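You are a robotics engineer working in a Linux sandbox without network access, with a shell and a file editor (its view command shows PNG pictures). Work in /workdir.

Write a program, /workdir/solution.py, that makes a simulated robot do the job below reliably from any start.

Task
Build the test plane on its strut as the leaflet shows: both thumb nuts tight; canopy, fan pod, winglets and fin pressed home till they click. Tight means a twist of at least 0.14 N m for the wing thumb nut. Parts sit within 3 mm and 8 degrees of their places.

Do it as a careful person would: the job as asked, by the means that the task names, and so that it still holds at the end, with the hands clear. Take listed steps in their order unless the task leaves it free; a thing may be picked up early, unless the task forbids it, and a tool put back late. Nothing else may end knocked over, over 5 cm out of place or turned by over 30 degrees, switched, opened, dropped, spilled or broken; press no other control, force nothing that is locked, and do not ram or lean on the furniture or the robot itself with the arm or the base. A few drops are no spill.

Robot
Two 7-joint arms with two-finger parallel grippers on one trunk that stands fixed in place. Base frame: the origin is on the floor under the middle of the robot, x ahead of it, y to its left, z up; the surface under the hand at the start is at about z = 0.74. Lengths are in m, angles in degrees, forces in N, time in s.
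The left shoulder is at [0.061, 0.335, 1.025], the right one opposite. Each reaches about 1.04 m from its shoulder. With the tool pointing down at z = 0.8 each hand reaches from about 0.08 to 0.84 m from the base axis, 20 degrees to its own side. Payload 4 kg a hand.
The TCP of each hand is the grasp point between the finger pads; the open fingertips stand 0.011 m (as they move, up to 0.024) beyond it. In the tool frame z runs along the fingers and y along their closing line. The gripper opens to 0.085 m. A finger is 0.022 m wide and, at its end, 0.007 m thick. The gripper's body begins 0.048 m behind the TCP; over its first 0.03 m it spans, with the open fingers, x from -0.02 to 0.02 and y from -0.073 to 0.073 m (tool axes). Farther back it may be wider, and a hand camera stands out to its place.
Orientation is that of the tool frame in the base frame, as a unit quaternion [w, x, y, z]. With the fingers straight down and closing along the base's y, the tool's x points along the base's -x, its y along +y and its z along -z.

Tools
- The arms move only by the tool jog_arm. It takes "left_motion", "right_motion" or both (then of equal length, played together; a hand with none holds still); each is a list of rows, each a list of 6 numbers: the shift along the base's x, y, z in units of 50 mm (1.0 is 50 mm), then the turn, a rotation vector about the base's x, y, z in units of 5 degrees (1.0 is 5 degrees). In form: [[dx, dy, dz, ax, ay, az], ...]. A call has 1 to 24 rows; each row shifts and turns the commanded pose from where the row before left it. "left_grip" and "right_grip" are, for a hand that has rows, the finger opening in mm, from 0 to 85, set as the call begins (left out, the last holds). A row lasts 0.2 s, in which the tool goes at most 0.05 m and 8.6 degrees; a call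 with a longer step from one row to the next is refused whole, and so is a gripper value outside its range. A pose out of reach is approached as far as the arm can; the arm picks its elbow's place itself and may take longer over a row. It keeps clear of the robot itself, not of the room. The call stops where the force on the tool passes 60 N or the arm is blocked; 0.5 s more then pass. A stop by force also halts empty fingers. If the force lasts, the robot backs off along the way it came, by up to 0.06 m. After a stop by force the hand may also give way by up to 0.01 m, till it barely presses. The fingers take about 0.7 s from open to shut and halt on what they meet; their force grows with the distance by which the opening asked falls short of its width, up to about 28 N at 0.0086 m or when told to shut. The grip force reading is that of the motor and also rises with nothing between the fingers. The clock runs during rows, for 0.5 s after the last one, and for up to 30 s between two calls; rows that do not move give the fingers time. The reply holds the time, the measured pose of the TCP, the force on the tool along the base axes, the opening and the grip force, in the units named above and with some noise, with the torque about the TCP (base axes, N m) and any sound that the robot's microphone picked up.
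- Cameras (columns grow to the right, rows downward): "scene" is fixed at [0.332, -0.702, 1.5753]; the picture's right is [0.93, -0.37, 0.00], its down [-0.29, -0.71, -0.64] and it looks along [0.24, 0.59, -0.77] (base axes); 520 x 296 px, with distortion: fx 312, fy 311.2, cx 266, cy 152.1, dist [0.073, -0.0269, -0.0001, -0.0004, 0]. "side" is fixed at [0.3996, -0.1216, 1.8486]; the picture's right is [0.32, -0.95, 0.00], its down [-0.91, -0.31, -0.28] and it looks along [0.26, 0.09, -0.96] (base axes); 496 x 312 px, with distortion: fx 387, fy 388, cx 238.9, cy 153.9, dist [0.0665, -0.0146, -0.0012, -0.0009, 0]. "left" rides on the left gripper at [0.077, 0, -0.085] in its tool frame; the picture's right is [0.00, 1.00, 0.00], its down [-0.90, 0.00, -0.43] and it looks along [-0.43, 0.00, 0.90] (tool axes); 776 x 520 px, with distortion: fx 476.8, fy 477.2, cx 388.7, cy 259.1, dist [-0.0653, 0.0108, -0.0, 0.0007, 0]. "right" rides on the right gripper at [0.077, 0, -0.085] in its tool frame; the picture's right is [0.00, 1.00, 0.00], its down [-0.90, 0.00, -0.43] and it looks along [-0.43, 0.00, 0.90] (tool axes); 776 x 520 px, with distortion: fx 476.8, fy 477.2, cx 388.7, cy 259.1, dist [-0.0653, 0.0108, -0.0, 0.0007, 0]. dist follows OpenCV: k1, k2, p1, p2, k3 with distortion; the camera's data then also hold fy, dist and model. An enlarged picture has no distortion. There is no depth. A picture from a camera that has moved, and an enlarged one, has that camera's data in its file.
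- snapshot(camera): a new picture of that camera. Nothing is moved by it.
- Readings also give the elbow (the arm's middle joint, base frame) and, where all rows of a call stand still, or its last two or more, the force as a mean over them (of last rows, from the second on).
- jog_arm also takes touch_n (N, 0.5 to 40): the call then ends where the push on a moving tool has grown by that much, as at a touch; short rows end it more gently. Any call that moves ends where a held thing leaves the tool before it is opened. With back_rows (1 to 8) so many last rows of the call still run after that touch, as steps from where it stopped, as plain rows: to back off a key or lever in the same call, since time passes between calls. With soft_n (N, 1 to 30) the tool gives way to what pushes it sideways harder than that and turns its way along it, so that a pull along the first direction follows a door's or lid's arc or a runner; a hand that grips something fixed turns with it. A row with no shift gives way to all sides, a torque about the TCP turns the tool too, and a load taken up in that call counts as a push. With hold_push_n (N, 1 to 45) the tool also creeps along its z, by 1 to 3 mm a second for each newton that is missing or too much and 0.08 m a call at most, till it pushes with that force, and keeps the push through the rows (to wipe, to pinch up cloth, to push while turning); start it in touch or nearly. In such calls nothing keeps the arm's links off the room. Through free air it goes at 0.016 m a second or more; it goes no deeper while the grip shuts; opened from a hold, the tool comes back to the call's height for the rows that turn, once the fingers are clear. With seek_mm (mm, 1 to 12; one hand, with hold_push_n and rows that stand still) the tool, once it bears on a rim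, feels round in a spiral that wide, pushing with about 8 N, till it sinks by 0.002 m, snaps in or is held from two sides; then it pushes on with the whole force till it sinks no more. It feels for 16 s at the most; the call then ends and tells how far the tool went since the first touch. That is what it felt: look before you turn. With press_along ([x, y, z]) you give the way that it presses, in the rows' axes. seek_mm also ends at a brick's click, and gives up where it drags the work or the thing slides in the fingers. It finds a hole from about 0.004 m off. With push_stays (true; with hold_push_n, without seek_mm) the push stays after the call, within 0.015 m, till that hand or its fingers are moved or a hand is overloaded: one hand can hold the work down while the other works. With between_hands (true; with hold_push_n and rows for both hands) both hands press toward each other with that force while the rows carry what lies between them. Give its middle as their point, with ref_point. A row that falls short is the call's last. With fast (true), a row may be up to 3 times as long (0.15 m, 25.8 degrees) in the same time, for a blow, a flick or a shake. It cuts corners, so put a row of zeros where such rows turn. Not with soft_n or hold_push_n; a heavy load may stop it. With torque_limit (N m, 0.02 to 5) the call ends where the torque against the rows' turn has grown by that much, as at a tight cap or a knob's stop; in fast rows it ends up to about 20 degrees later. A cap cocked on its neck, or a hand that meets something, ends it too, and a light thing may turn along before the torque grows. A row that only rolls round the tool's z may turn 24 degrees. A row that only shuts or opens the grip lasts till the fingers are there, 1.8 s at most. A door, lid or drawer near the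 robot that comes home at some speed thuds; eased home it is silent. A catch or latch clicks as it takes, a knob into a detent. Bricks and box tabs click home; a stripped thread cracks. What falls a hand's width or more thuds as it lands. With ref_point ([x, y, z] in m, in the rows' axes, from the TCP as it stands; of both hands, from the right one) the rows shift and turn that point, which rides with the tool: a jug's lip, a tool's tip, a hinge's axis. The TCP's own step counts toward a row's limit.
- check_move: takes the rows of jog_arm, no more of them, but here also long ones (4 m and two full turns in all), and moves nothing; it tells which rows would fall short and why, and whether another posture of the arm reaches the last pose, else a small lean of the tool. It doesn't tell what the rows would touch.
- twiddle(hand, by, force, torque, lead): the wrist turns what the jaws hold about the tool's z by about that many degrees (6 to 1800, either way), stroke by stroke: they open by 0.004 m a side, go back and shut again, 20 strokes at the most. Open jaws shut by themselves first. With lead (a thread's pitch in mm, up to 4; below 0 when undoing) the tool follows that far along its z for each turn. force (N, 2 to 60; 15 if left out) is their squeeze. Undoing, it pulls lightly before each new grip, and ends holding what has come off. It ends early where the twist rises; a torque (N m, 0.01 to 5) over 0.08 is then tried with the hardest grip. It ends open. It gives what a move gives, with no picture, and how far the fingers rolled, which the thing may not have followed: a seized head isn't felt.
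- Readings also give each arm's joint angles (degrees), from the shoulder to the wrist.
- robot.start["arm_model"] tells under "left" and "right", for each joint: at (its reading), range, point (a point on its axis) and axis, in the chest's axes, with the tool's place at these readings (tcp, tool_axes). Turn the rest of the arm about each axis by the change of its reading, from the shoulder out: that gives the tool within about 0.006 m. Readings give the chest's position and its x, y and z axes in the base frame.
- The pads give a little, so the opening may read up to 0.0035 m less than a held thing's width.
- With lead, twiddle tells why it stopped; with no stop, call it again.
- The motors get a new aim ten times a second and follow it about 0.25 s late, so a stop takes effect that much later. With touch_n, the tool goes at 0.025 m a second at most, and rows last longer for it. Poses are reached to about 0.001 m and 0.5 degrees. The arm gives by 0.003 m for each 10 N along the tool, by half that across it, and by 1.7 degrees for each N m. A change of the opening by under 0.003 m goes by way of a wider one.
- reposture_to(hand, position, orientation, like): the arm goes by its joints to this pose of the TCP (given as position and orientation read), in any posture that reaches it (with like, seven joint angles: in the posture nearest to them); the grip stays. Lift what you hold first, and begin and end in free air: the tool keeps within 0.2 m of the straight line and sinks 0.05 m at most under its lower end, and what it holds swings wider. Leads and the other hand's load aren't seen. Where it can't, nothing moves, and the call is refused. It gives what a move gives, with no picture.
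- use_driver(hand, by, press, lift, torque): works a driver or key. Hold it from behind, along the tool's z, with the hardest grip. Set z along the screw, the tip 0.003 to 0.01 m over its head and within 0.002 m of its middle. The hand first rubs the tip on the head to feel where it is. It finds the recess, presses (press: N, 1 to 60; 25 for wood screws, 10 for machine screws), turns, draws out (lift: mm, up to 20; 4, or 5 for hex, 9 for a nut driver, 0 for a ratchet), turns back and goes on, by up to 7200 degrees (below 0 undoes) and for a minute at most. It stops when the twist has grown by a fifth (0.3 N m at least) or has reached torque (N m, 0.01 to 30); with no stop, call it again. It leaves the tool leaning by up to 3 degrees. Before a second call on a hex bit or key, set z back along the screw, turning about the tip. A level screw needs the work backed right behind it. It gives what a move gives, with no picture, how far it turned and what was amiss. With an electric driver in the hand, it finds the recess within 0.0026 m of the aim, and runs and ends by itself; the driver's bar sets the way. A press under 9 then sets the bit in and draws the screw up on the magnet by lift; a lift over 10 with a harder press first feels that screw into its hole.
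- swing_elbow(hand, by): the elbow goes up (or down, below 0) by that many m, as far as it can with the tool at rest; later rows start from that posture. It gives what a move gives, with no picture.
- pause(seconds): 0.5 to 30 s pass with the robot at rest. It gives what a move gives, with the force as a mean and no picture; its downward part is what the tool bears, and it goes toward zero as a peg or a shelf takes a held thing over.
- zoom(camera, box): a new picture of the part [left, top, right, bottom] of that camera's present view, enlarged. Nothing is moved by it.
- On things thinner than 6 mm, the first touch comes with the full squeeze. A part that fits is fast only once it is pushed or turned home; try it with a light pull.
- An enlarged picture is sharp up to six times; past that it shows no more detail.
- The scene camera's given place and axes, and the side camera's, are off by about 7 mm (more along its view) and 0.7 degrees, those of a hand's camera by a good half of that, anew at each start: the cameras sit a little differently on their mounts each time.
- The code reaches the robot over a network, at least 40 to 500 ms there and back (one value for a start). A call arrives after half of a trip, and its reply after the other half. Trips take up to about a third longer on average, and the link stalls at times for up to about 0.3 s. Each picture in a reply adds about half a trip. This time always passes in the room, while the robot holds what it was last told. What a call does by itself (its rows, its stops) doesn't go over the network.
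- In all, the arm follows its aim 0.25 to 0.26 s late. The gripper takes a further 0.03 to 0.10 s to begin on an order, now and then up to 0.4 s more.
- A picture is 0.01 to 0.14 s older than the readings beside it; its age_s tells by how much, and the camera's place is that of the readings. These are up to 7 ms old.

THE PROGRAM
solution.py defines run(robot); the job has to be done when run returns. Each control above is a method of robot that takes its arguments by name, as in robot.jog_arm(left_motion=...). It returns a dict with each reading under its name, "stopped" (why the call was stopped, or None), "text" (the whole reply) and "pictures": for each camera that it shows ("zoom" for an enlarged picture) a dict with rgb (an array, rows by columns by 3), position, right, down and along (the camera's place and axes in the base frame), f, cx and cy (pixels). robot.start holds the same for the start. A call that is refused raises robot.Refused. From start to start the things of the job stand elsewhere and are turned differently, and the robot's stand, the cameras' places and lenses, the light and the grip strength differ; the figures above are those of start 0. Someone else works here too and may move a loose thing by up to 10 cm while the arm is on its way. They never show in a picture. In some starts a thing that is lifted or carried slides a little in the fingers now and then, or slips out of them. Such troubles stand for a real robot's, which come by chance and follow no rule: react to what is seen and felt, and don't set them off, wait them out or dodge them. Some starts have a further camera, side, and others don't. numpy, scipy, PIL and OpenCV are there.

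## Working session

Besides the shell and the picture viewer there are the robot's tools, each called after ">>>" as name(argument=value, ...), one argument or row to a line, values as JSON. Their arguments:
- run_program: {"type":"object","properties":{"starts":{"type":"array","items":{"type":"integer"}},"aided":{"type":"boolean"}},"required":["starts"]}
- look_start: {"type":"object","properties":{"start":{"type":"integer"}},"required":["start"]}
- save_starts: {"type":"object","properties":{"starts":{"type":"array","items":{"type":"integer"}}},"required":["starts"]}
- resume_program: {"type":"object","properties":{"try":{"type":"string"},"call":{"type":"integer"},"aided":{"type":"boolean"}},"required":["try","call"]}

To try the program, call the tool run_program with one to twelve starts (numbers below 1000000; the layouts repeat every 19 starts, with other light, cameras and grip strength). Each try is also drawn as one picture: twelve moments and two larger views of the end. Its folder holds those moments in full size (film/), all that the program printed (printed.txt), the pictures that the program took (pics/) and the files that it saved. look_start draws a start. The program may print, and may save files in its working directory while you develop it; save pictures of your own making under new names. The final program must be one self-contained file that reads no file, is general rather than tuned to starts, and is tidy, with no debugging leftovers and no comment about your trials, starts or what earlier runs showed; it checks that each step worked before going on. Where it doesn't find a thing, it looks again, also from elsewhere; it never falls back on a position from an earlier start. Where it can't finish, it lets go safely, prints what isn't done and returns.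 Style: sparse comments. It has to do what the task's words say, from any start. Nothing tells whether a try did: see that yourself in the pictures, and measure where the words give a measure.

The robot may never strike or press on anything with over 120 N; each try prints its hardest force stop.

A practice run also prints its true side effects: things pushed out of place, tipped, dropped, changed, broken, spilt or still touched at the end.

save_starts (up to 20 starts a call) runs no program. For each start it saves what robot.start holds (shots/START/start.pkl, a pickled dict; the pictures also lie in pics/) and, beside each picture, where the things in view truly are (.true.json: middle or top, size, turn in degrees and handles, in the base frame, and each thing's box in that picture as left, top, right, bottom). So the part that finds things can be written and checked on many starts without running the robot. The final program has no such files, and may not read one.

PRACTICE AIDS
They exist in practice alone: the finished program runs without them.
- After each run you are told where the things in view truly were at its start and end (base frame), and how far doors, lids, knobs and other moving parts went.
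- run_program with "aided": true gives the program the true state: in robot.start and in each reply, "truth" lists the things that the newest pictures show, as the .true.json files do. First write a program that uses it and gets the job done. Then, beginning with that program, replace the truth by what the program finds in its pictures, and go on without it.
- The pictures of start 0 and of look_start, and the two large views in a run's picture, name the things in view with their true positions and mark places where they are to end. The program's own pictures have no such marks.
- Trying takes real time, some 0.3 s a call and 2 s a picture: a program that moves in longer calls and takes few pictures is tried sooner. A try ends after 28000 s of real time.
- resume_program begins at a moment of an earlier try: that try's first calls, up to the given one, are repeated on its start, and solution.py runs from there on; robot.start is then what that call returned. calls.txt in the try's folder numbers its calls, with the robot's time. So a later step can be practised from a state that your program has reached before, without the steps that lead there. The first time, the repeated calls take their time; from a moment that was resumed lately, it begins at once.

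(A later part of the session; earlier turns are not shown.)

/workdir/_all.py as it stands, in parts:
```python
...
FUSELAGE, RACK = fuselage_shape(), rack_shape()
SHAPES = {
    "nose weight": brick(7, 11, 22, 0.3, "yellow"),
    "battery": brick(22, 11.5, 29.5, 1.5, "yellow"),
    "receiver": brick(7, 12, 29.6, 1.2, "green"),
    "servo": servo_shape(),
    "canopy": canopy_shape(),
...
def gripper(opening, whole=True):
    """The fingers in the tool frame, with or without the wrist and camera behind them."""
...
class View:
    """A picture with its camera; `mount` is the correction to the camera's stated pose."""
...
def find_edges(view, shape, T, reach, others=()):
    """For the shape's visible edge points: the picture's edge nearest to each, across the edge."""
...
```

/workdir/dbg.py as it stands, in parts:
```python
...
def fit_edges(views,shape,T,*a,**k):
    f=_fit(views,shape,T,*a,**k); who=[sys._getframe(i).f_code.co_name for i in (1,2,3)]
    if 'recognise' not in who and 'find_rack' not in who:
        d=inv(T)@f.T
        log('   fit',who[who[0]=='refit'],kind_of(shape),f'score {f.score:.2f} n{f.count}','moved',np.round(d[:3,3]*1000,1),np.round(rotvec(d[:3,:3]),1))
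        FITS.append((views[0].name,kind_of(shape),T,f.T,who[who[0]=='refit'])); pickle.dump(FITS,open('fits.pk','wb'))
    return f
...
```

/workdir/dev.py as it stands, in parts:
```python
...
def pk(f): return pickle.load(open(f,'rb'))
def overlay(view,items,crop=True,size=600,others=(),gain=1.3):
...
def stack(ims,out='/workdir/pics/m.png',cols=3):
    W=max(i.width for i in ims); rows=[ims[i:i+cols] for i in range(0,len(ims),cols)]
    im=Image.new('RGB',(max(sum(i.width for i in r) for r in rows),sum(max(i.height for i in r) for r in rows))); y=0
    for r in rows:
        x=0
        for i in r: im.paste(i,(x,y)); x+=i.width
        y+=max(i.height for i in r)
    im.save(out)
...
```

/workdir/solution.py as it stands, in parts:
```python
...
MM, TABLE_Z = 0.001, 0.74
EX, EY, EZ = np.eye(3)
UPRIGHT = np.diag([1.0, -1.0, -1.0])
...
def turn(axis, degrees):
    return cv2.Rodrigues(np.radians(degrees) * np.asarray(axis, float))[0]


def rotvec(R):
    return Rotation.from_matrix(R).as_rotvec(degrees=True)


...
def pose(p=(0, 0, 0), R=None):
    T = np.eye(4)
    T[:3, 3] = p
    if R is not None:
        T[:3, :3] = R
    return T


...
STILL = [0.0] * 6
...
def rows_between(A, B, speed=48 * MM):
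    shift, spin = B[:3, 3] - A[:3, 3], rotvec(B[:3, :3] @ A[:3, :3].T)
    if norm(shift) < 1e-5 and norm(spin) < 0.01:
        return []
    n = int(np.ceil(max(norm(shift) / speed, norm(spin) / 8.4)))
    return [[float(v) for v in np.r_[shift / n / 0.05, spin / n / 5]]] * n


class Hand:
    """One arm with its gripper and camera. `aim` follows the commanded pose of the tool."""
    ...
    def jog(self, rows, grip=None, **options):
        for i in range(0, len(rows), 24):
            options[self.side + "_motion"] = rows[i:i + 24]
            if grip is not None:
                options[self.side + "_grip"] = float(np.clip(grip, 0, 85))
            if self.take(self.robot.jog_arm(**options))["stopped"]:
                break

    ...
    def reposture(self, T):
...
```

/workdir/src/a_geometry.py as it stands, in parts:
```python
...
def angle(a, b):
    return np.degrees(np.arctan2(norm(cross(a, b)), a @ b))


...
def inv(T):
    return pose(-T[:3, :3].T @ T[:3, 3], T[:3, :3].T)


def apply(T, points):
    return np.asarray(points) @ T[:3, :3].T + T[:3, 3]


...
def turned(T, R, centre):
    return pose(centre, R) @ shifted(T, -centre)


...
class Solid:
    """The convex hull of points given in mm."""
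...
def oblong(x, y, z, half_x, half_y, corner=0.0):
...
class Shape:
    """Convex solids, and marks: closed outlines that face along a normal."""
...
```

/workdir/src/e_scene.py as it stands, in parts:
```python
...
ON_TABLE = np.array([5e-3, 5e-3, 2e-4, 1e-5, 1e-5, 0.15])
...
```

```bash
cd /workdir; cat dev.py; sed -n '549,680p' runs/020_start3/log.txt | sed 's/hardest press.*far: 8//' | cut -c1-190
```

```text
import os; os.environ['OMP_NUM_THREADS']=os.environ['OPENBLAS_NUM_THREADS']='1'
import glob,pickle,sys,time
from PIL import Image, ImageDraw
def load(upto='z'):
    g={}
    src=''.join(open(f).read() for f in sorted(glob.glob('/workdir/src/*.py')) if f.split('/')[-1][0]<=upto)
    (not os.path.exists('/workdir/_all.py') or open('/workdir/_all.py').read()!=src) and open('/workdir/_all.py','w').write(src)
load()
from _all import *
def pk(f): return pickle.load(open(f,'rb'))
def overlay(view,items,crop=True,size=600,others=(),gain=1.3):
    pts=[]
    for shape,T in items:
        s=shape.seen_edges(apply(inv(T),view.T[:3,3])); X=apply(T,shape.at[s]); X=X[~view.hidden(X,others)]
        pts.append(view.project(X))
    pts=np.vstack(pts)
    if crop and len(pts): lo=np.maximum(pts.min(0)-12,0).astype(int); hi=np.minimum(pts.max(0)+12,view.size).astype(int)
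    else: lo=np.zeros(2,int); hi=view.size
    sc=size/max(hi-lo)
    im=Image.fromarray(np.clip(view.rgb[lo[1]:hi[1],lo[0]:hi[0]]*gain,0,255).astype(np.uint8)).resize(tuple(((hi-lo)*sc).astype(int)),Image.BICUBIC)
    d=ImageDraw.Draw(im)
    for p in (pts-lo+0.5)*sc-0.5: d.rectangle([p[0]-0.5,p[1]-0.5,p[0]+0.5,p[1]+0.5],fill=(255,0,255))
    return im
def stack(ims,out='/workdir/pics/m.png',cols=3):
    W=max(i.width for i in ims); rows=[ims[i:i+cols] for i in range(0,len(ims),cols)]
    im=Image.new('RGB',(max(sum(i.width for i in r) for r in rows),sum(max(i.height for i in r) for r in rows))); y=0
    for r in rows:
        x=0
        for i in r: im.paste(i,(x,y)); x+=i.width
        y+=max(i.height for i in r)
    im.save(out)
def desc(T): return f"{np.round(T[:3,3]*1000,2)} ypr {np.round(Rotation.from_matrix(T[:3,:3]).as_euler('ZYX',degrees=True),2)}"
def rect(view,T,ra,rb,res=0.1,grid=5,gain=1.3):
    """picture rectified on the xy plane of pose T (mm)"""
    A=np.arange(ra[0],ra[1],res); B=np.arange(rb[1],rb[0],-res)
    X=np.stack(np.broadcast_arrays(A[None,:],B[:,None],0.),-1)*MM
    uv=view.project(apply(T,X)).astype(np.float32)
    im=Image.fromarray(np.clip(cv2.remap(view.rgb,uv[...,0],uv[...,1],cv2.INTER_CUBIC)*gain,0,255).astype(np.uint8))
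    d=ImageDraw.Draw(im)
    for g in np.arange(np.ceil(ra[0]/grid),ra[1]/grid)*grid:
        x=(g-ra[0])/res; d.text((x-3,0),f'{g:.0f}',fill=(255,255,0))
        for h in np.arange(np.ceil(rb[0]/grid),rb[1]/grid)*grid:
            y=(rb[1]-h)/res; d.line([x-2,y,x+2,y],fill=(255,0,255)); d.line([x,y-2,x,y+2],fill=(255,0,255))
    for h in np.arange(np.ceil(rb[0]/grid),rb[1]/grid)*grid: d.text((0,(rb[1]-h)/res-5),f'{h:.0f}',fill=(255,255,0))
    return im
def fit_dims(build,P,groups,reach=1.0,free=None,prior=1.5):
    """one Gauss-Newton step on the dimensions P; groups: (views,T)"""
    from scipy.spatial import cKDTree
    shape=build(**P); keys=[k for k in P if free is None or k in free]
    D=[]
    for k in keys:
        s2=build(**{**P,k:P[k]+0.02})
        key=lambda s:np.c_[s.at*1000,3*np.abs(s.along),2*(s.n1+s.n2)]
        j=cKDTree(key(s2)).query(key(shape))[1]
        d=(s2.at[j]-shape.at); d-=s2.along[j]*(d*s2.along[j]).sum(1)[:,None]; d/=0.02
        d[norm(d)>3*MM]=0; D.append(d)
    rows=[]; n=len(keys); ng=len(groups)
    for gi,(views,T,slack) in enumerate(groups):
        for v in views:
            e=find_edges(v,shape,T,reach*MM)
            if e is None: continue
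            J=np.stack([((v.project(e["at"]+1e-4*a)-e["pixels"])*e["normal"]).sum(1) for a in np.eye(3)],1)/1e-4/e['scale']
            A=np.zeros((len(J),n+6*ng))
            A[:,:n]=np.stack([((d[e['seen']]@T[:3,:3].T)*J).sum(1) for d in D],1)*prior
            A[:,n+6*gi:n+6*gi+6]=np.c_[J,np.cross(e['at']-T[:3,3],J)]*slack
            rows.append(np.c_[A,e['offset']/e['scale'],e['strength']])
    rows=np.vstack(rows); A,r,s=rows[:,:-2],rows[:,-2],rows[:,-1]; step=np.zeros(A.shape[1])
    for width in np.array([.8,.5,.35,.3,.3])*reach*MM:
        w=s/(1+((r-A@step)/width)**2)**2/(0.5*MM)**2
        step=np.linalg.solve(A.T@(A*w[:,None])+np.eye(len(step)),A.T@(w*r))
    return {**P,**{k:round(float(P[k]+prior*step[i]),2) for i,k in enumerate(keys)}}
def fingers(pic):
    R=Rotation.from_quat(np.roll(pic['quat'],-1)).as_matrix()
    return [(FING,pose(pic['tcp'],R))]
FING=Shape([box(15,(39,60),(-60,14)),box(15,(-60,-39),(-60,14))])
import json
NAMES={'nose weight':'nose weight','flight battery':'battery','receiver':'receiver','tail servo':'servo','main wing':'wing','tailplane':'tailplane','aerial':'aerial','canopy':'canopy','fan pod':'fan pod','tail fin':'fin','wing thumb nut':'thumb nut','winglet':'winglet'}
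def load_views(folder,pat='*'):
    mounts={'left':np.eye(4),'right':np.eye(4)}; V={}
    for f in sorted(glob.glob(f'{folder}/{pat}.pkl')):
        n=f.split('/')[-1][:-4]
        if not n.startswith(('left','right')): continue
        d=pk(f); v=View(d,mounts[n.split('_')[0]]); v.tool=d['tool']; v.blockers=[(gripper(round(d['opening']),False),d['tool'])]; V[n]=v
    return V
def true_things(s):
    best=[]
    for f in glob.glob(f'/workdir/shots/{s%19}/pics/*.true.json'):
        t=json.load(open(f))['things']
        if len(t)>len(best): best=t
    out=[]
    for t in best:
        if t['name'] in NAMES:
            n=NAMES[t['name']]; R=turn(EZ,t['yaw']+180); out.append((n,pose(np.array(t['centre'])-R@SHAPES[n].middle,R),t['tilt']))
    fin=[t for t in best if 'fin' in t['name']][0]['centre']
    return out,pose([fin[0]+0.04,fin[1]+0.278,0.82],turn(EZ,90))
#345 t986 jog_ r motion=6 -> [ 673.6 -289.4  861.8] tilt0 F [0.0, -0.3, -0.2] w17.5 J [-1. 86.] 
#346 picture v346 zoom
   fit check winglet score 0.94 n148 moved [-1.1 -0.2  0. ] [-0.1 -0.  -0.1]
   alike 0.92 244
#347 t990 jog_ r touch_n=4 motion=12 -> [ 674.  -290.2  792.3] tilt0 F [-0.1, -0.7, 0.2] w17.5 J [-1. 86.] 
#348 t991 jog_ r motion=1 grip=0.0 -> [ 673.8 -290.2  792.4] tilt0 F [-0.1, -0.6, 0.7] w4.2 J [-1. 86.] 
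#349 t992 jog_ r motion=1 -> [ 673.8 -290.1  792.3] tilt0 F [-1.2, 0.0, 0.2] w4.2 J [-1. 86.] 
#350 t997 jog_ r motion=21 -> [483.4 -14.1 889.3] tilt0 F [-0.1, 0.6, 0.0] w4.2 J [-3. 52.] 
#351 picture v351 zoom
   fit in_hand winglet score 0.74 n98 moved [ 0.2 -0.5  0.5] [-0.1 -1.1 -0.1]
   fit aligned wing score 0.68 n206 moved [-0.2 -0.3 -0. ] [0. 0. 0.]
#352 t998 jog_ r motion=4 -> [484.7 -13.6 874.7] tilt1 F [0.2, 0.3, -1.1] w4.2 J [-2. 51.] 
#353 t1000 jog_ r touch_n=5 motion=6 -> [484.6 -14.5 865.7] tilt1 F [-1.6, -1.4, 5.4] w4.2 J [-2. 52.] heard: snap 
#354 t1002 jog_ r motion=1 grip=12.0 -> [484.6 -14.6 865.8] tilt1 F [0.0, 0.3, 0.8] w11.9 J [-2. 52.] 
#355 t1004 jog_ r motion=7 -> [484.  -15.7 934.4] tilt0 F [-0.5, 0.0, 0.5] w11.9 J [-3. 52.] 
#356 picture v356 zoom
   fit aligned wing score 0.69 n216 moved [ 0.1 -0.4 -0. ] [-0.  -0.  -0.1]
   fit verify winglet score 0.95 n148 moved [-0.7  0.   0.5] [ 0.1 -0.2  0. ]
== SITS winglet [-0.7  0.   0.5] [ 0.  -0.2  0.1] clicked
-- state 356
== MOVE winglet right mount roll0 w4 sqTrue tilt 60/60 cost 2.4 from [ 629.4 -284.2  751.9] [89.9  0.   0. ] to [766.5 -10.5 825.1] [89.8 -0.1  0. ]
#357 t1009 jog_ r motion=18 grip=18.0 -> [ 630.2 -364.7  819.7] tilt60 F [-0.2, -0.3, -0.2] w18.2 J [-17. 129.] 
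#358 picture v358 zoom
   fit check winglet score 0.85 n101 moved [-0.3 -0.6  0. ] [-0.1 -0.   0.1]
   alike 0.82 139
#359 t1014 jog_ r touch_n=4 motion=12 -> [ 630.3 -303.4  784.4] tilt60 F [0.6, 0.2, 0.6] w18.2 J [-19. 132.] 
#360 t1015 jog_ r motion=1 grip=0.0 -> [ 630.3 -303.4  784.5] tilt60 F [0.0, -0.4, 0.0] w3.7 J [-19. 132.] 
#361 t1016 jog_ r motion=1 -> [ 630.3 -303.4  784.5] tilt60 F [0.0, -0.4, 0.3] w3.7 J [-19. 132.] 
#362 t1020 jog_ r motion=20 -> [767.9 -29.2 882. ] tilt60 F [-0.2, 0.6, -0.1] w3.7 J [-20. 100.] 
#363 t1022 jog_ r motion=5 -> [766.7 -28.6 970. ] tilt60 F [-0.3, 0.3, 0.1] w3.7 J [-20.  92.] 
#364 t1023 repo r  -> [767.  -28.6 970. ] tilt60 F [-0.3, -0.6, -0.6] w3.7 J [-2. 95.] 
#365 t1025 jog_ r motion=5 -> [767.  -28.8 884.7] tilt60 F [0.0, -0.6, -0.5] w3.7 J [ -4. 104.] 
#366 picture v366 zoom
   fit in_hand winglet score 0.89 n12 moved [-1.7  0.  -0.8] [ 0.  -0.1 -0. ]
   fit aligned wing score 0.82 n55 moved [-0.8  0.4 -0. ] [-0.  -0.  -0.2]
#367 t1026 jog_ r motion=4 -> [766.5 -29.7 868.5] tilt60 F [0.1, 0.2, 0.3] w3.7 J [ -4. 105.] 
#368 t1028 jog_ r touch_n=5 motion=6 -> [766.3 -29.7 857.3] tilt60 F [-0.9, -0.7, 1.6] w3.7 J [ -4. 106.] heard: snap 
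#369 t1029 jog_ r motion=1 grip=12.0 -> [766.1 -30.  855.7] tilt60 F [-0.1, -0.3, -0.5] w12.3 J [ -4. 106.] 
#370 t1031 jog_ r motion=7 -> [763.2 -90.2 889.3] tilt60 F [0.0, -0.2, 1.2] w12.3 J [ -2. 107.] 
#371 picture v371 zoom
   fit aligned wing score 0.63 n238 moved [-0.8  0.  -0. ] [-0.  -0.  -0.1]
   fit verify winglet score 0.96 n52 moved [-0.2 -0.1 -0.2] [-0.  -0.2 -0. ]
== SITS winglet [-0.2 -0.1 -0.2] [-0.  -0.2 -0. ] clicked
-- state 371
== MOVE fan pod right mount roll0 w30 sqTrue tilt 0/0 cost 0.0 from [ 714.  -498.4  740. ] [150.1  -0.    0. ] to [625.3  -8.1 833. ] [89.8 -0.1  0. ]
#372 t1037 jog_ r motion=24 grip=44.0 -> [ 716.  -498.2  855.6] tilt0 F [0.0, 0.2, -0.8] w44.0 J [44. -1.] 
#373 t1038 jog_ r motion=2 grip=44.0 -> [ 716.  -498.2  855.9] tilt0 F [-0.8, -1.0, -1.4] w44.0 J [44. -1.] 
#374 t1040 jog_ r motion=6 -> [ 708.6 -497.9  967.9] tilt0 F [0.3, -0.8, -1.1] w44.0 J [43. -6.] 
#375 t1042 repo r  -> [ 708.5 -497.6  970.4] tilt0 F [-0.5, -0.8, -0.5] w44.0 J [  2. -15.] 
#376 t1044 jog_ r motion=6 -> [ 713.4 -499.   855.6] tilt0 F [-0.2, -0.4, 0.1] w44.0 J [  2. -15.] 
#377 picture v377 zoom
   fit check fan pod score 0.90 n168 moved [ 1.6 -0.4  0. ] [-0.   0.  -0.4]
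   alike 0.91 1896
#378 t1048 jog_ r touch_n=4 motion=12 -> [ 716.5 -497.5  784.6] tilt0 F [0.1, 0.3, 0.4] w44.0 J [  2. -15.] 
#379 t1049 jog_ r motion=1 grip=0.0 -> [ 716.6 -497.5  784.8] tilt0 F [0.0, 0.1, 0.8] w29.6 J [  2. -15.] 
#380 t1050 jog_ r motion=1 -> [ 716.6 -497.5  784.8] tilt0 F [0.1, 0.1, 0.3] w29.6 J [  2. -15.] 
#381 t1056 jog_ r motion=24 -> [628.7  -8.7 909.6] tilt0 F [0.0, 0.9, -0.7] w29.6 J [  12. -115.] 
#382 picture v382 zoom
   fit in_hand fan pod score 0.90 n149 moved [ 0.1 -0.3  1.2] [ 0.1 -0.3  0. ]
   fit aligned wing score 0.80 n365 moved [-0.1 -0.1  0. ] [-0.  -0.  -0.1]
#383 t1057 jog_ r motion=4 -> [625.4  -8.3 888.6] tilt1 F [0.5, 0.1, -0.9] w29.6 J [  12. -115.] 
#384 t1059 jog_ r touch_n=5 motion=8 -> [625.7 -10.7 878.4] tilt1 F [-0.5, -0.5, -0.7] w29.6 J [  12. -115.] heard: snap  stopped in row 7 (right hand): TOUCH; 
#385 t1060 jog_ r motion=1 grip=38.0 -> [625.9 -10.8 879.1] tilt0 F [1.0, -0.4, -0.4] w38.3 J [  12. -115.] 
#386 t1062 jog_ r motion=7 -> [626.3 -11.7 949.2] tilt0 F [0.3, 0.1, 0.0] w38.3 J [  12. -115.] 
#387 picture v387 zoom
   fit aligned wing score 0.87 n319 moved [0.3 0.1 0.1] [-0.  -0.  -0.1]
   fit verify fan pod score 0.93 n170 moved [ 0.7 -0.1  1.1] [ 0.  -0.6 -0.1]
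== SITS fan pod [ 0.7 -0.1  1.1] [-0.1 -0.6  0. ] clicked
-- state 387
== MOVE aerial right mount roll0 w10 sqTrue tilt 0/0 cost 0.4 from [ 714.9 -284.3  748.9] [89.9  0.   0. ] to [ 624.8 -126.6  810.5] [90.  0. -0.]
#388 t1069 jog_ r motion=24 grip=24.0 -> [ 714.5 -282.7  941.8] tilt0 F [0.8, 0.3, -1.1] w24.5 J [-19.  80.] 
#389 t1070 jog_ r motion=5 grip=24.0 -> [ 716.2 -285.   853.3] tilt0 F [-0.5, -0.3, 0.4] w24.5 J [-18.  79.] 
#390 picture v390 zoom
   fit check aerial score 0.86 n146 moved [ 0.1 -0.1  0. ] [-0.   0.1  0. ]
   alike 0.82 264
#391 t1075 jog_ r touch_n=4 motion=12 -> [ 715.7 -283.1  787.1] tilt0 F [1.0, 0.5, -0.3] w24.5 J [-17.  78.] 
#392 t1076 jog_ r motion=1 grip=0.0 -> [ 715.5 -283.   787.5] tilt0 F [-1.5, 0.7, 0.7] w10.1 J [-17.  78.] 
#393 t1077 jog_ r motion=1 -> [ 715.5 -283.   787.5] tilt0 F [-0.4, -0.7, 1.3] w10.1 J [-17.  78.] 
#394 t1082 jog_ r motion=19 -> [ 627.8 -124.4  875.8] tilt0 F [-0.2, 0.0, -0.7] w10.1 J [-20.  60.] 
#395 picture v395 zoom
   fit in_hand aerial score 0.52 n134 moved [-0.8 -0.   0.3] [ 0.   0.9 -0. ]
   fit aligned joined score 0.82 n301 moved [ 0.5 -0.   0. ] [ 0.  0. -0.]
#396 t1083 jog_ r motion=4 -> [ 626.5 -123.4  862.1] tilt1 F [0.5, -0.1, -0.1] w10.1 J [-20.  60.] 
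#397 t1085 jog_ r touch_n=5 motion=7 -> [ 626.2 -125.1  857. ] tilt1 F [-0.9, -1.2, 0.9] w10.1 J [-20.  60.]  stopped in row 5 (right hand): TOUCH; 
#398 t1086 jog_ r motion=3 -> [ 625.7 -123.6  861.3] tilt1 F [0.0, -0.8, -0.3] w10.1 J [-20.  60.] 
#399 t1087 jog_ r motion=3 -> [ 625.7 -123.6  861.3] tilt1 F [0.1, -0.6, -0.2] w10.1 J [-20.  60.] 
#400 t1088 jog_ r touch_n=5 motion=7 -> [ 625.8 -124.   858.9] tilt1 F [0.6, -0.3, 0.3] w10.1 J [-20.  61.]  stopped in row 3 (right hand): TOUCH; 
#401 t1090 jog_ r motion=4 -> [ 624.9 -125.6  874.3] tilt1 F [-0.4, -1.4, -0.4] w10.1 J [-20.  61.] 
#402 picture v402 zoom
   fit in_hand aerial score 0.55 n143 moved [ 0.  -0.4  0.3] [ 0.1 -0.6  0. ]
   fit aligned joined score 0.84 n299 moved [ 0.5 -0.2  0. ] [ 0.  0. -0.]
#403 t1092 jog_ r motion=4 -> [ 624.7 -124.7  860.9] tilt1 F [-0.3, -0.1, -0.2] w10.1 J [-20.  60.] 
#404 t1093 jog_ r touch_n=5 motion=7 -> [ 625.5 -125.   849.5] tilt1 F [0.4, -0.1, -0.5] w10.1 J [-20.  60.]  stopped in row 7 (right hand): TOUCH; 
#405 t1094 jog_ r motion=1 grip=18.0 -> [ 625.5 -125.   849.4] tilt1 F [0.1, 0.1, -0.4] w17.6 J [-20.  60.] 
#406 t1096 jog_ r motion=7 -> [ 626.2 -125.2  919.3] tilt0 F [-0.8, -0.1, -1.0] w17.6 J [-20.  61.] 
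#407 picture v407 zoom
   fit aligned joined score 0.75 n440 moved [-0.3 -0.4  0. ] [0. 0. 0.]
   fit verify aerial score 0.84 n138 moved [ 0.  -0.4  0.1] [-0.4 -0.  -0. ]
== SITS aerial [ 0.  -0.4  0.1] [-0.  -0.  -0.4] 
-- state 407
== MOVE fin right mount roll0 w4 sqTrue tilt 0/0 cost 0.0 from [ 584.9 -284.1  745.7] [89.9  0.   0. ] to [ 624.6 -189.6  812.8] [89.8  0.3 -0.2]
#408 t1100 jog_ r motion=12 grip=18.0 -> [ 585.  -289.9  868.9] tilt0 F [0.5, 0.3, -0.6] w17.6 J [-20.  74.] 
#409 t1101 jog_ r motion=6 -> [ 584.9 -288.8  970.3] tilt0 F [-0.5, 0.5, -0.4] w17.6 J [-22.  76.] 
#410 t1103 repo r  -> [ 585.6 -289.6  969.9] tilt0 F [0.0, -0.2, -0.3] w17.6 J [-1. 85.] 
#411 t1105 jog_ r motion=6 -> [ 585.6 -289.4  866.4] tilt0 F [0.7, -0.3, 0.6] w17.6 J [-2. 84.] 
#412 picture v412 zoom
   fit check fin score 0.99 n166 moved [-0.6 -0.4  0. ] [-0.1 -0.1 -0. ]
   alike 0.76 407
#413 t1109 jog_ r touch_n=4 motion=12 -> [ 585.9 -291.7  800.5] tilt0 F [-0.2, 0.0, 0.4] w17.6 J [-2. 84.] 
#414 t1110 jog_ r motion=1 grip=0.0 -> [ 585.6 -291.7  800.5] tilt0 F [-1.2, -1.1, -0.2] w4.2 J [-2. 84.] 
#415 t1111 jog_ r motion=1 -> [ 585.6 -291.7  800.5] tilt0 F [-0.7, 0.2, 0.0] w4.2 J [-2. 84.] 
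#416 t1115 jog_ r motion=15 -> [ 626.3 -193.9  900.6] tilt0 F [-0.2, 0.2, -0.2] w4.2 J [-2. 75.] 
#417 picture v417 zoom
   fit in_hand fin score 0.90 n129 moved [ 0.2 -0.4  0.4] [ 0.  -1.  -0.2]
   fit aligned tailplane score 0.93 n320 moved [-0.2 -0.2  0.2] [-0. -0.  0.]
#418 t1116 jog_ r motion=4 -> [ 625.5 -195.8  883.1] tilt2 F [0.3, -0.4, 0.1] w4.2 J [-2. 74.] 
#419 t1118 jog_ r touch_n=5 motion=8 -> [ 625.1 -196.2  871.5] tilt2 F [0.5, 0.6, 0.1] w4.2 J [-2. 74.] heard: snap  stopped in row 6 (right hand): TOUCH; 
#420 t1119 jog_ r motion=1 grip=12.0 -> [ 624.  -196.3  871.9] tilt1 F [0.8, -0.2, -0.4] w12.0 J [-2. 74.] 
#421 t1121 jog_ r motion=7 -> [ 622.1 -194.9  942. ] tilt0 F [0.1, 0.0, 0.1] w12.0 J [-3. 75.] 
#422 picture v422 zoom
   fit aligned tailplane score 0.91 n314 moved [ 0.1 -0.7  0. ] [-0.  -0.   0.2]
   fit verify fin score 0.94 n166 moved [-0.2  0.1  0.2] [ 0.1 -0.3 -0.2]
== SITS fin [-0.2  0.1  0.2] [-0.2 -0.3  0.1] clicked
#423 t1125 jog_ r motion=14 -> [ 299.4 -329.1 1053.4] tilt0 F [0.7, -0.1, 0.1] w12.0 J [ 9. -3.] 
```

```bash
cd /workdir; cat > e8.py <<'E'
def run(robot):
    h=Hand(robot,'right',robot.start)
    h.reposture(pose([0.55,-0.3,1.05],UPRIGHT))
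    C=pose([0.55,-0.3,1.05],UPRIGHT)
    out=open('log.txt','w')
    def go(tag,d,speed,rest=2,yaw=0,**k):
        nonlocal C
        B=pose(C[:3,3]+np.array(d)*MM,turn(EZ,yaw)@C[:3,:3])
        h.jog(rows_between(C,B,speed*MM)+[STILL]*rest,**k); C=B
        print(tag,d,speed,np.round((h.at-C)[:3,3]*1000,1),np.round(rotvec(h.at[:3,:3]@C[:3,:3].T),2),h.joints,file=out,flush=True)
    for i in range(4):
        go('down',(0,0,-130),30); go('up',(0,0,130),30)
    for i in range(4):
        go('y+',(0,250,0),44); go('y-',(0,-250,0),44)
    for i in range(3):
        go('x+',(150,0,0),44); go('x-',(-150,0,0),44)
    for i in range(3):
        go('yaw+',(0,0,0),44,yaw=80); go('yaw-',(0,0,0),44,yaw=-80)
    for i in range(4):
        go('sdown',(0,0,-15),5); go('sup',(0,0,15),5)
    for i in range(4):
        go('tdown',(0,0,-15),3,touch_n=5); go('tup',(0,0,15),10)
    for i in range(4):
        go('tiny',(1,0,0),5); go('tiny',(0,1,0),5)
    for i in range(3):
        go('still',(0,0,0),5,rest=4)
E
cat src/[a-d]*.py e8.py > solution.py
```

```text
(no output)
```

>>> run_program(
  starts=[3],
  aided=true,
)

```text
start 3: the program ran to its end; ended at 111 s after 56 calls; force stops 0; side effects: none; picture: runs/021_start3/film.png
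truly, at the start (base frame, m): nose weight middle [0.555, -0.209, 0.751], turned -5.0 degrees; flight battery middle [0.524, -0.057, 0.755], turned -173.0 degrees; receiver middle [0.458, -0.477, 0.755], turned 34.0 degrees; tail servo middle [0.556, -0.111, 0.755], turned -76.0 degrees; tail servo middle [0.516, -0.212, 0.755], turned -111.0 degrees; main wing middle [0.625, 0.255, 0.766], turned -90.0 degrees; tailplane middle [0.533, 0.373, 0.742], turned -60.0 degrees; aerial middle [0.715, -0.285, 0.776], turned -90.0 degrees; canopy middle [0.461, 0.089, 0.752], turned 19.0 degrees; fan pod middle [0.713, -0.498, 0.763], turned -30.0 degrees; tail fin middle [0.585, -0.287, 0.779], turned -90.0 degrees; wing thumb nut middle [0.516, 0.024, 0.746], turned 139.0 degrees; wing thumb nut middle [0.628, -0.381, 0.746], turned 120.0 degrees; winglet middle [0.63, -0.288, 0.77], turned -90.0 degrees; winglet middle [0.673, -0.288, 0.77], turned -90.0 degrees
truly, at the end (base frame, m): nose weight middle [0.555, -0.209, 0.751], turned -5.0 degrees; flight battery middle [0.524, -0.057, 0.755], turned -173.0 degrees; receiver middle [0.458, -0.477, 0.755], turned 34.0 degrees; tail servo middle [0.556, -0.111, 0.755], turned -76.0 degrees; tail servo middle [0.516, -0.212, 0.755], turned -111.0 degrees; main wing middle [0.625, 0.255, 0.766], turned -90.0 degrees; tailplane middle [0.533, 0.373, 0.742], turned -60.0 degrees; aerial middle [0.715, -0.285, 0.776], turned -90.0 degrees; canopy middle [0.461, 0.089, 0.752], turned 19.0 degrees; fan pod middle [0.713, -0.498, 0.763], turned -30.0 degrees; tail fin middle [0.585, -0.287, 0.779], turned -90.0 degrees; wing thumb nut middle [0.516, 0.024, 0.746], turned 139.0 degrees; wing thumb nut middle [0.628, -0.381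, 0.746], turned 120.0 degrees; winglet middle [0.63, -0.288, 0.77], turned -90.0 degrees; winglet middle [0.673, -0.288, 0.77], turned -90.0 degrees; leaflet middle [0.859, -0.107, 0.873], turned -84.0 degrees
```

```bash
cd /workdir; cat runs/021_start3/log.txt
```

```text
down (0, 0, -130) 30 [-2.6  0.4 -0.8] [-0.23 -0.11 -0.11] [ 3.2 30.9 -0.5 89.1  0.6 59.9 -4. ]
up (0, 0, 130) 30 [-2.3  0.8 -0.1] [ 0.    0.11 -0.11] [ 3.1 25.  -0.5 73.5  0.2 81.5 -3.7]
down (0, 0, -130) 30 [-1.3  0.1 -2.8] [ 0.    0.11 -0.11] [ 3.  31.2 -0.5 88.9  0.3 60.  -3.7]
up (0, 0, 130) 30 [-1.  -0.2 -0.5] [ 0.    0.11 -0.11] [ 3.  25.2 -0.4 73.3  0.1 81.6 -3.5]
down (0, 0, -130) 30 [1.6 1.  1.4] [ 0.    0.11 -0.11] [ 3.1 31.3 -0.5 87.8  0.3 60.9 -3.7]
up (0, 0, 130) 30 [-0.5 -0.9  1.1] [ 0.    0.11 -0.11] [ 3.  25.3 -0.4 72.9  0.1 81.9 -3.4]
down (0, 0, -130) 30 [ 0.9  0.4 -1.6] [ 0.    0.11 -0.11] [ 3.1 31.4 -0.5 88.3  0.2 60.3 -3.7]
up (0, 0, 130) 30 [ 0.7  0.2 -1.2] [ 0.    0.11 -0.11] [ 3.1 25.5 -0.4 73.   0.1 81.6 -3.6]
y+ (0, 250, 0) 44 [-1.1  1.5 -2.5] [ 0.    0.11 -0.11] [ 28.5  36.6  -2.8  54.5   1.6  89.  -30.8]
y- (0, -250, 0) 44 [1.2 4.7 1.4] [ 0.11  0.11 -0.11] [ 3.6 25.6 -0.4 72.4  0.1 82.1 -4.1]
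y+ (0, 250, 0) 44 [ 0.   1.2 -0.1] [ 0.    0.11 -0.11] [ 28.4  36.7  -2.8  53.9   1.6  89.5 -30.8]
y- (0, -250, 0) 44 [-0.4  1.7 -2.9] [ 0.11  0.11 -0.11] [ 3.2 25.4 -0.4 73.4  0.1 81.2 -3.7]
y+ (0, 250, 0) 44 [-1.6 -1.8 -1.9] [ 0.    0.11 -0.11] [ 28.2  36.2  -2.8  55.1   1.6  88.8 -30.6]
y- (0, -250, 0) 44 [ 0.9 -1.6 -1.3] [ 0.11  0.11 -0.11] [ 2.9 25.5 -0.4 73.   0.1 81.6 -3.4]
y+ (0, 250, 0) 44 [ 1.9  1.4 -0.5] [ 0.    0.11 -0.11] [ 28.4  37.   -2.8  53.5   1.6  89.6 -30.7]
y- (0, -250, 0) 44 [ 1.4  2.2 -1.9] [ 0.11  0.11 -0.11] [ 3.2 25.6 -0.6 72.9  0.2 81.6 -3.9]
x+ (150, 0, 0) 44 [ 0.9  1.9 -0.3] [ 0.    0.11 -0.11] [  2.8  53.8   0.8  20.2  -0.8 106.   -2.6]
x- (-150, 0, 0) 44 [ 2.7  1.7 -0.9] [ 0.11  0.   -0.11] [ 3.2 25.8 -0.5 72.5  0.2 81.8 -3.8]
x+ (150, 0, 0) 44 [ 0.6  0.9 -2.2] [ 0.    0.11 -0.11] [  2.8  53.6   0.9  21.2  -0.8 105.4  -2.6]
x- (-150, 0, 0) 44 [ 1.6  0.2 -2.2] [ 0.    0.11 -0.11] [ 3.1 25.6 -0.4 73.   0.1 81.4 -3.5]
x+ (150, 0, 0) 44 [ 3.7 -0.1  0.6] [ 0.    0.11 -0.11] [  2.7  55.    1.1  17.5  -1.  107.5  -2.4]
x- (-150, 0, 0) 44 [ 1.5 -0.2 -0.7] [ 0.11  0.   -0.11] [ 3.1 25.5 -0.3 72.8  0.1 81.7 -3.5]
yaw+ (0, 0, 0) 44 [ 0.3 -0.7 -0.3] [0.   0.   0.18] [ -7.2  26.6 -17.3  72.6   7.7  82.   70.6]
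yaw- (0, 0, 0) 44 [ 0.1 -0.2  0.1] [0.34 0.11 0.11] [ 2.9 25.4 -0.3 72.9 -0.2 81.7 -3. ]
yaw+ (0, 0, 0) 44 [-0.4  0.3 -0.2] [-0.01 -0.16  0.02] [ -7.   26.4 -17.3  72.8   7.7  81.8  70.4]
yaw- (0, 0, 0) 44 [0.7 0.4 0.6] [0.34 0.11 0.23] [ 3.  25.4 -0.3 72.8 -0.2 81.9 -3. ]
yaw+ (0, 0, 0) 44 [-0.5  0.1 -0.8] [-0.01 -0.16  0.02] [ -7.   26.4 -17.2  72.8   7.7  81.8  70.4]
yaw- (0, 0, 0) 44 [ 0.4  0.2 -1. ] [ 0.11 -0.11  0.11] [ 3.2 25.3 -0.1 73.2 -0.1 81.4 -3.2]
sdown (0, 0, -15) 5 [-0.5  0.8  0.2] [ 0.11 -0.11  0.11] [ 3.3 25.5 -0.2 75.4  0.  78.9 -3.3]
sup (0, 0, 15) 5 [ 0.5 -1.   0.3] [ 0.11 -0.11  0.11] [ 3.1 25.3 -0.1 73.  -0.1 81.6 -3.1]
sdown (0, 0, -15) 5 [ 0.6  1.2 -0.3] [ 0.11 -0.11  0.11] [ 3.3 25.7 -0.2 75.2  0.  79.  -3.3]
sup (0, 0, 15) 5 [-1.3  0.6  0.7] [ 0.11 -0.11  0.11] [ 3.2 25.1 -0.2 73.4 -0.1 81.5 -3.2]
sdown (0, 0, -15) 5 [-0.1  0.1  1. ] [ 0.11 -0.11  0.11] [ 3.2 25.6 -0.2 75.2 -0.1 79.1 -3.2]
sup (0, 0, 15) 5 [-0.2  0.2  1.5] [ 0.11 -0.11  0.11] [ 3.2 25.2 -0.2 73.  -0.1 81.7 -3.2]
sdown (0, 0, -15) 5 [ 0.4  1.  -0.7] [ 0.11 -0.11  0.11] [ 3.2 25.7 -0.2 75.3  0.  78.9 -3.3]
sup (0, 0, 15) 5 [ 0.4 -0.8 -0.2] [ 0.11 -0.11  0.11] [ 3.1 25.3 -0.1 73.1 -0.1 81.5 -3.1]
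tdown (0, 0, -15) 3 [ 0.1 -0.4  0.1] [ 0.11 -0.11  0.11] [ 3.1 25.6 -0.2 75.3 -0.1 79.  -3.1]
tup (0, 0, 15) 10 [-0.5  0.8  0.7] [ 0.11 -0.11  0.11] [ 3.2 25.2 -0.2 73.2 -0.1 81.6 -3.2]
tdown (0, 0, -15) 3 [ 1.2 -0.9  0.8] [ 0.11 -0.11  0.11] [ 3.1 25.7 -0.2 75.  -0.1 79.2 -3.1]
tup (0, 0, 15) 10 [ 0.6 -0.5  0.7] [ 0.11 -0.11  0.11] [ 3.1 25.3 -0.1 72.9 -0.1 81.7 -3.1]
tdown (0, 0, -15) 3 [ 0.2 -1.   0.2] [ 0.11 -0.11  0.11] [ 3.1 25.6 -0.2 75.3 -0.1 79.  -3.1]
tup (0, 0, 15) 10 [-0.3  0.2  0.1] [ 0.11 -0.11  0.11] [ 3.2 25.2 -0.2 73.2 -0.1 81.5 -3.2]
tdown (0, 0, -15) 3 [ 0.2 -0.5 -0.3] [ 0.11 -0.11  0.11] [ 3.1 25.6 -0.2 75.4 -0.1 78.9 -3.1]
tup (0, 0, 15) 10 [-0.7 -0.8 -0.5] [ 0.11 -0.11  0.11] [ 3.1 25.2 -0.1 73.4 -0.1 81.4 -3.1]
tiny (1, 0, 0) 5 [-1.3  0.4 -0.5] [ 0.11 -0.11  0.11] [ 3.2 25.2 -0.2 73.2 -0.1 81.4 -3.2]
tiny (0, 1, 0) 5 [-0.5  0.6 -0.2] [ 0.11 -0.11  0.11] [ 3.3 25.3 -0.2 73.1 -0.1 81.5 -3.3]
tiny (1, 0, 0) 5 [-0.4  0.2 -0.2] [ 0.11 -0.11  0.11] [ 3.3 25.5 -0.2 72.8 -0.1 81.6 -3.3]
tiny (0, 1, 0) 5 [ 0.  -0.2  0.1] [ 0.11 -0.11  0.11] [ 3.4 25.5 -0.2 72.7 -0.1 81.7 -3.4]
tiny (1, 0, 0) 5 [ 0.2  0.5 -0.2] [ 0.11 -0.11  0.11] [ 3.4 25.7 -0.2 72.4 -0.1 81.8 -3.4]
tiny (0, 1, 0) 5 [ 0.7  0.5 -0.2] [ 0.11 -0.11  0.11] [ 3.5 25.8 -0.2 72.3  0.  81.8 -3.5]
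tiny (1, 0, 0) 5 [ 0.8 -0.1 -0.9] [ 0.11 -0.11  0.11] [ 3.5 26.  -0.2 72.2 -0.1 81.8 -3.5]
tiny (0, 1, 0) 5 [ 0.2  0.2 -0.7] [ 0.11 -0.11  0.11] [ 3.6 25.9 -0.2 72.3  0.  81.7 -3.6]
still (0, 0, 0) 5 [ 0.2  0.2 -0.8] [ 0.11 -0.11  0.11] [ 3.6 25.9 -0.2 72.3  0.  81.7 -3.6]
still (0, 0, 0) 5 [ 0.2  0.1 -0.8] [ 0.11 -0.11  0.11] [ 3.6 25.9 -0.2 72.3  0.  81.7 -3.6]
still (0, 0, 0) 5 [ 0.2  0.1 -0.8] [ 0.11 -0.11  0.11] [ 3.6 25.9 -0.2 72.3  0.  81.7 -3.6]
```

```bash
cd /workdir; cat >> dev.py <<'E'
def run_view(folder,name):
    d=pk(f'/workdir/runs/{folder}/{name}.pk'); d['rgb']=np.array(Image.open(f'/workdir/runs/{folder}/{name}.jpg'))
    v=View(d,d['mount']); v.blockers=[(gripper(round(d['opening']),False),d['tool'])]; v.tool=d['tool']; v.name=name; return v
def run_fits(folder,name): return [f for f in pk(f'/workdir/runs/{folder}/fits.pk') if f[0]==name]
def shape_of(k): return FUSELAGE if k in('joined','fuselage') else RACK if k=='rack' else SHAPES[k]
E
cat > show.py <<'E'
from dev import *
folder=sys.argv[1]; ims=[]
for n in sys.argv[2].split(','):
    v=run_view(folder,'v'+n.zfill(3)); F=run_fits(folder,v.name)
    items=[(shape_of(k),T) for _,k,_,T,_ in F]
    crop=len(sys.argv)>3 and sys.argv[3]=='c'
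    ims.append(overlay(v,items[-1:] if crop else items,crop=crop,size=640) if items else Image.fromarray(v.rgb).resize((640,429)))
stack(ims,cols=2)
E
python3 - <<'E'
from dev import *
ims=[]
for n in ('v117','v133','v136'):
    v=run_view('020_start3',n)
    for f in run_fits('020_start3',n): ims.append(overlay(v,[(SHAPES['canopy'],f[3])],size=700,gain=2))
stack(ims,cols=2)
E
```

```text
(no output)
```

View /workdir/pics/m.png

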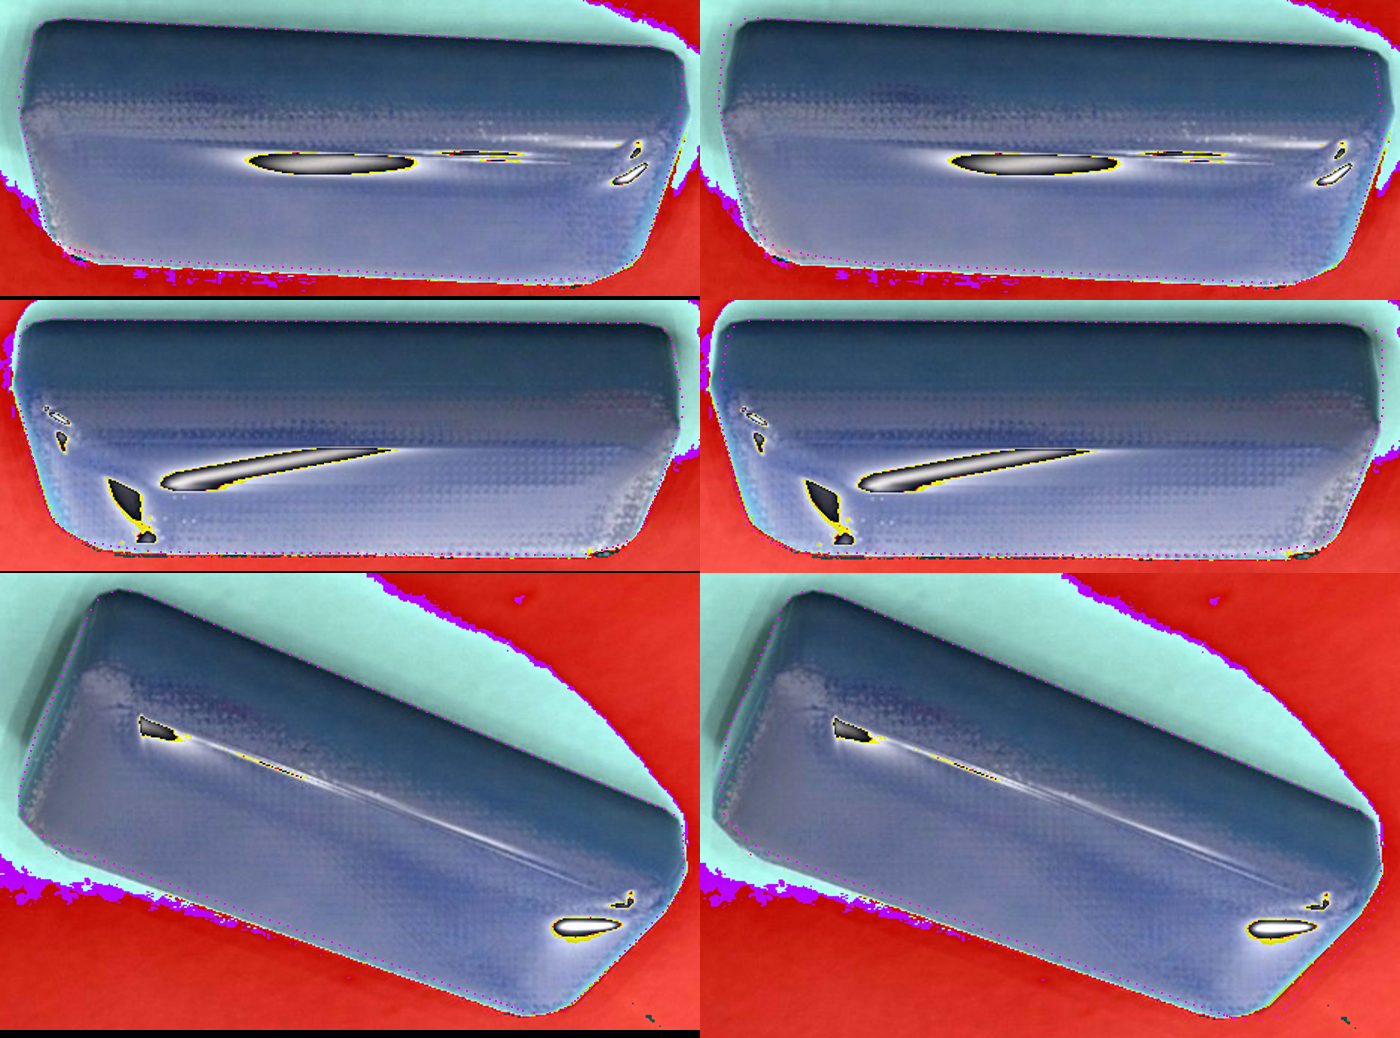

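```bash
cd /workdir; sed -i 's/view.rgb\[lo\[1\]:hi\[1\],lo\[0\]:hi\[0\]\]\*gain/view.rgb[lo[1]:hi[1],lo[0]:hi[0]]*float(gain)/' dev.py; cat > k1.py <<'E'
from dev import *
C=SHAPES['canopy']
def ends(v,T):
    e=find_edges(v,C,T,1.5*MM); m=np.abs(C.along[e['seen'],0])<0.95
    r=e['offset']/e['scale']/MM
    return np.mean((np.minimum(1,2*e['strength'])*np.exp(-0.5*(r/0.4)**2))[m]),m.sum()
F=pk('runs/020_start3/fits.pk')
seen=set()
for n,k,T0,T,who in F:
    if k!='canopy' or n in seen: continue
    seen.add(n); v=run_view('020_start3',n)
    if T[0,0]>0 and who!='in_hand' and who!='verify': T=turned(T,turn(EZ,180),apply(T,C.middle))
    out=[]
    for flip in (0,180):
        f=fit_edges([v],C,turned(T,turn(T[:3,2],flip),apply(T,C.middle)),ON_TABLE,[2,1.5,1,.7])
        out+=[round(f.score,2),np.round(ends(v,f.T),2)]
    print(n,who,'elev',round(angle(v.T[:3,2],-EZ)),out)
E
python3 k1.py
```

```text
v117 either_end elev 52 [np.float64(0.76), array([ 0.7, 77. ]), np.float64(0.72), array([ 0.6, 79. ])]
v120 either_end elev 55 [np.float64(0.74), array([ 0.72, 79.  ]), np.float64(0.73), array([ 0.69, 77.  ])]
v125 either_end elev 53 [np.float64(0.76), array([ 0.72, 77.  ]), np.float64(0.72), array([ 0.61, 79.  ])]
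v130 either_end elev 56 [np.float64(0.73), array([ 0.7, 79. ]), np.float64(0.7), array([ 0.62, 77.  ])]
v133 either_end elev 56 [np.float64(0.81), array([ 0.74, 77.  ]), np.float64(0.76), array([ 0.58, 79.  ])]
v136 either_end elev 46 [np.float64(0.71), array([ 0.6, 79. ]), np.float64(0.64), array([ 0.48, 77.  ])]
v144 either_end elev 52 [np.float64(0.79), array([ 0.71, 77.  ]), np.float64(0.73), array([ 0.57, 79.  ])]
v147 either_end elev 56 [np.float64(0.74), array([ 0.73, 79.  ]), np.float64(0.71), array([ 0.48, 77.  ])]
v150 either_end elev 56 [np.float64(0.8), array([ 0.72, 77.  ]), np.float64(0.76), array([ 0.59, 79.  ])]
v153 either_end elev 46 [np.float64(0.75), array([ 0.65, 79.  ]), np.float64(0.66), array([ 0.49, 77.  ])]
v159 check elev 26 [np.float64(0.75), array([ 0.91, 64.  ]), np.float64(0.67), array([ 0.68, 44.  ])]
v168 in_hand elev 26 [np.float64(0.85), array([ 0.85, 68.  ]), np.float64(0.83), array([ 0.8, 64. ])]
v173 verify elev 26 [np.float64(0.84), array([ 0.6, 64. ]), np.float64(0.9), array([ 0.63, 44.  ])]
```

```bash
cd /workdir; cat > k1.py <<'E'
from dev import *
C=SHAPES['canopy']
levels = (0, 0, 50.3, 19.2), (-0.8, 12.7, 49.5, 19.2), (-1.8, 17.2, 46.9, 17.5), (-4, 21.5, 39.2, 13)
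def canopy(l): return Shape([Solid(np.vstack([oblong(l*x, 0, z, a, b, 5.4) for x, z, a, b in levels]), "navy")],gap=0.7)
L=[-1.5,-1,-.5,0,.5,1,1.5,2]; S=[canopy(l) for l in L]
F=pk('runs/020_start3/fits.pk')
seen=set()
for n,k,T0,T,who in F:
    if k!='canopy' or n in seen: continue
    seen.add(n); v=run_view('020_start3',n)
    if T[0,0]>0 and who!='in_hand' and who!='verify': T=turned(T,turn(EZ,180),apply(T,C.middle))
    out=[]
    for s in S:
        f=fit_edges([v],s,T,ON_TABLE*[1,1,10,1,1,1],[3,2,1.5,1,.7]); out.append(f.score)
    print(n,who,'elev',round(angle(v.T[:3,2],-EZ)),np.round(out,2),np.round((inv(T)@f.T)[:3,3]*1000,1))
v=run_view('020_start3','v133'); T=[f for f in F if f[0]=='v133'][0][3]
v2=run_view('020_start3','v117'); T2=[f for f in F if f[0]=='v117'][0][3]
stack([overlay(v,[(C,T)],size=1400,gain=1.6),overlay(v2,[(C,T2)],size=1400,gain=1.6)],cols=1)
E
python3 k1.py
```

```text
v117 either_end elev 52 [0.77 0.71 0.72 0.79 0.78 0.73 0.73 0.79] [-0.2  3.3  3.3]
v120 either_end elev 55 [0.76 0.73 0.77 0.78 0.8  0.78 0.75 0.76] [-0.2  3.2  2.6]
v125 either_end elev 53 [0.76 0.71 0.72 0.81 0.79 0.73 0.76 0.76] [-0.1  3.1  3.1]
v130 either_end elev 56 [0.75 0.73 0.76 0.81 0.8  0.78 0.75 0.75] [-0.2  3.4  2.8]
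v133 either_end elev 56 [0.72 0.78 0.8  0.82 0.83 0.81 0.76 0.73] [ 0.4 -1.9  1.6]
v136 either_end elev 46 [0.75 0.74 0.75 0.75 0.75 0.75 0.7  0.71] [-0.8  1.9  2.6]
v144 either_end elev 52 [0.76 0.7  0.74 0.8  0.79 0.74 0.75 0.78] [-0.1  3.1  3.1]
v147 either_end elev 56 [0.78 0.72 0.75 0.79 0.79 0.77 0.74 0.77] [-0.2  3.2  2.8]
v150 either_end elev 56 [0.7  0.78 0.79 0.81 0.8  0.79 0.75 0.74] [ 0.2 -1.9  1.6]
v153 either_end elev 46 [0.75 0.74 0.75 0.77 0.78 0.76 0.72 0.72] [-0.2  1.8  2.4]
v159 check elev 26 [0.86 0.87 0.87 0.86 0.83 0.74 0.85 0.9 ] [-0.3  0.1 -2.7]
v168 in_hand elev 26 [0.83 0.82 0.83 0.83 0.78 0.84 0.8  0.74] [-0.1  0.2 -0.6]
v173 verify elev 26 [0.92 0.92 0.84 0.88 0.83 0.86 0.91 0.88] [ 0.8 -0.  -0.8]
```

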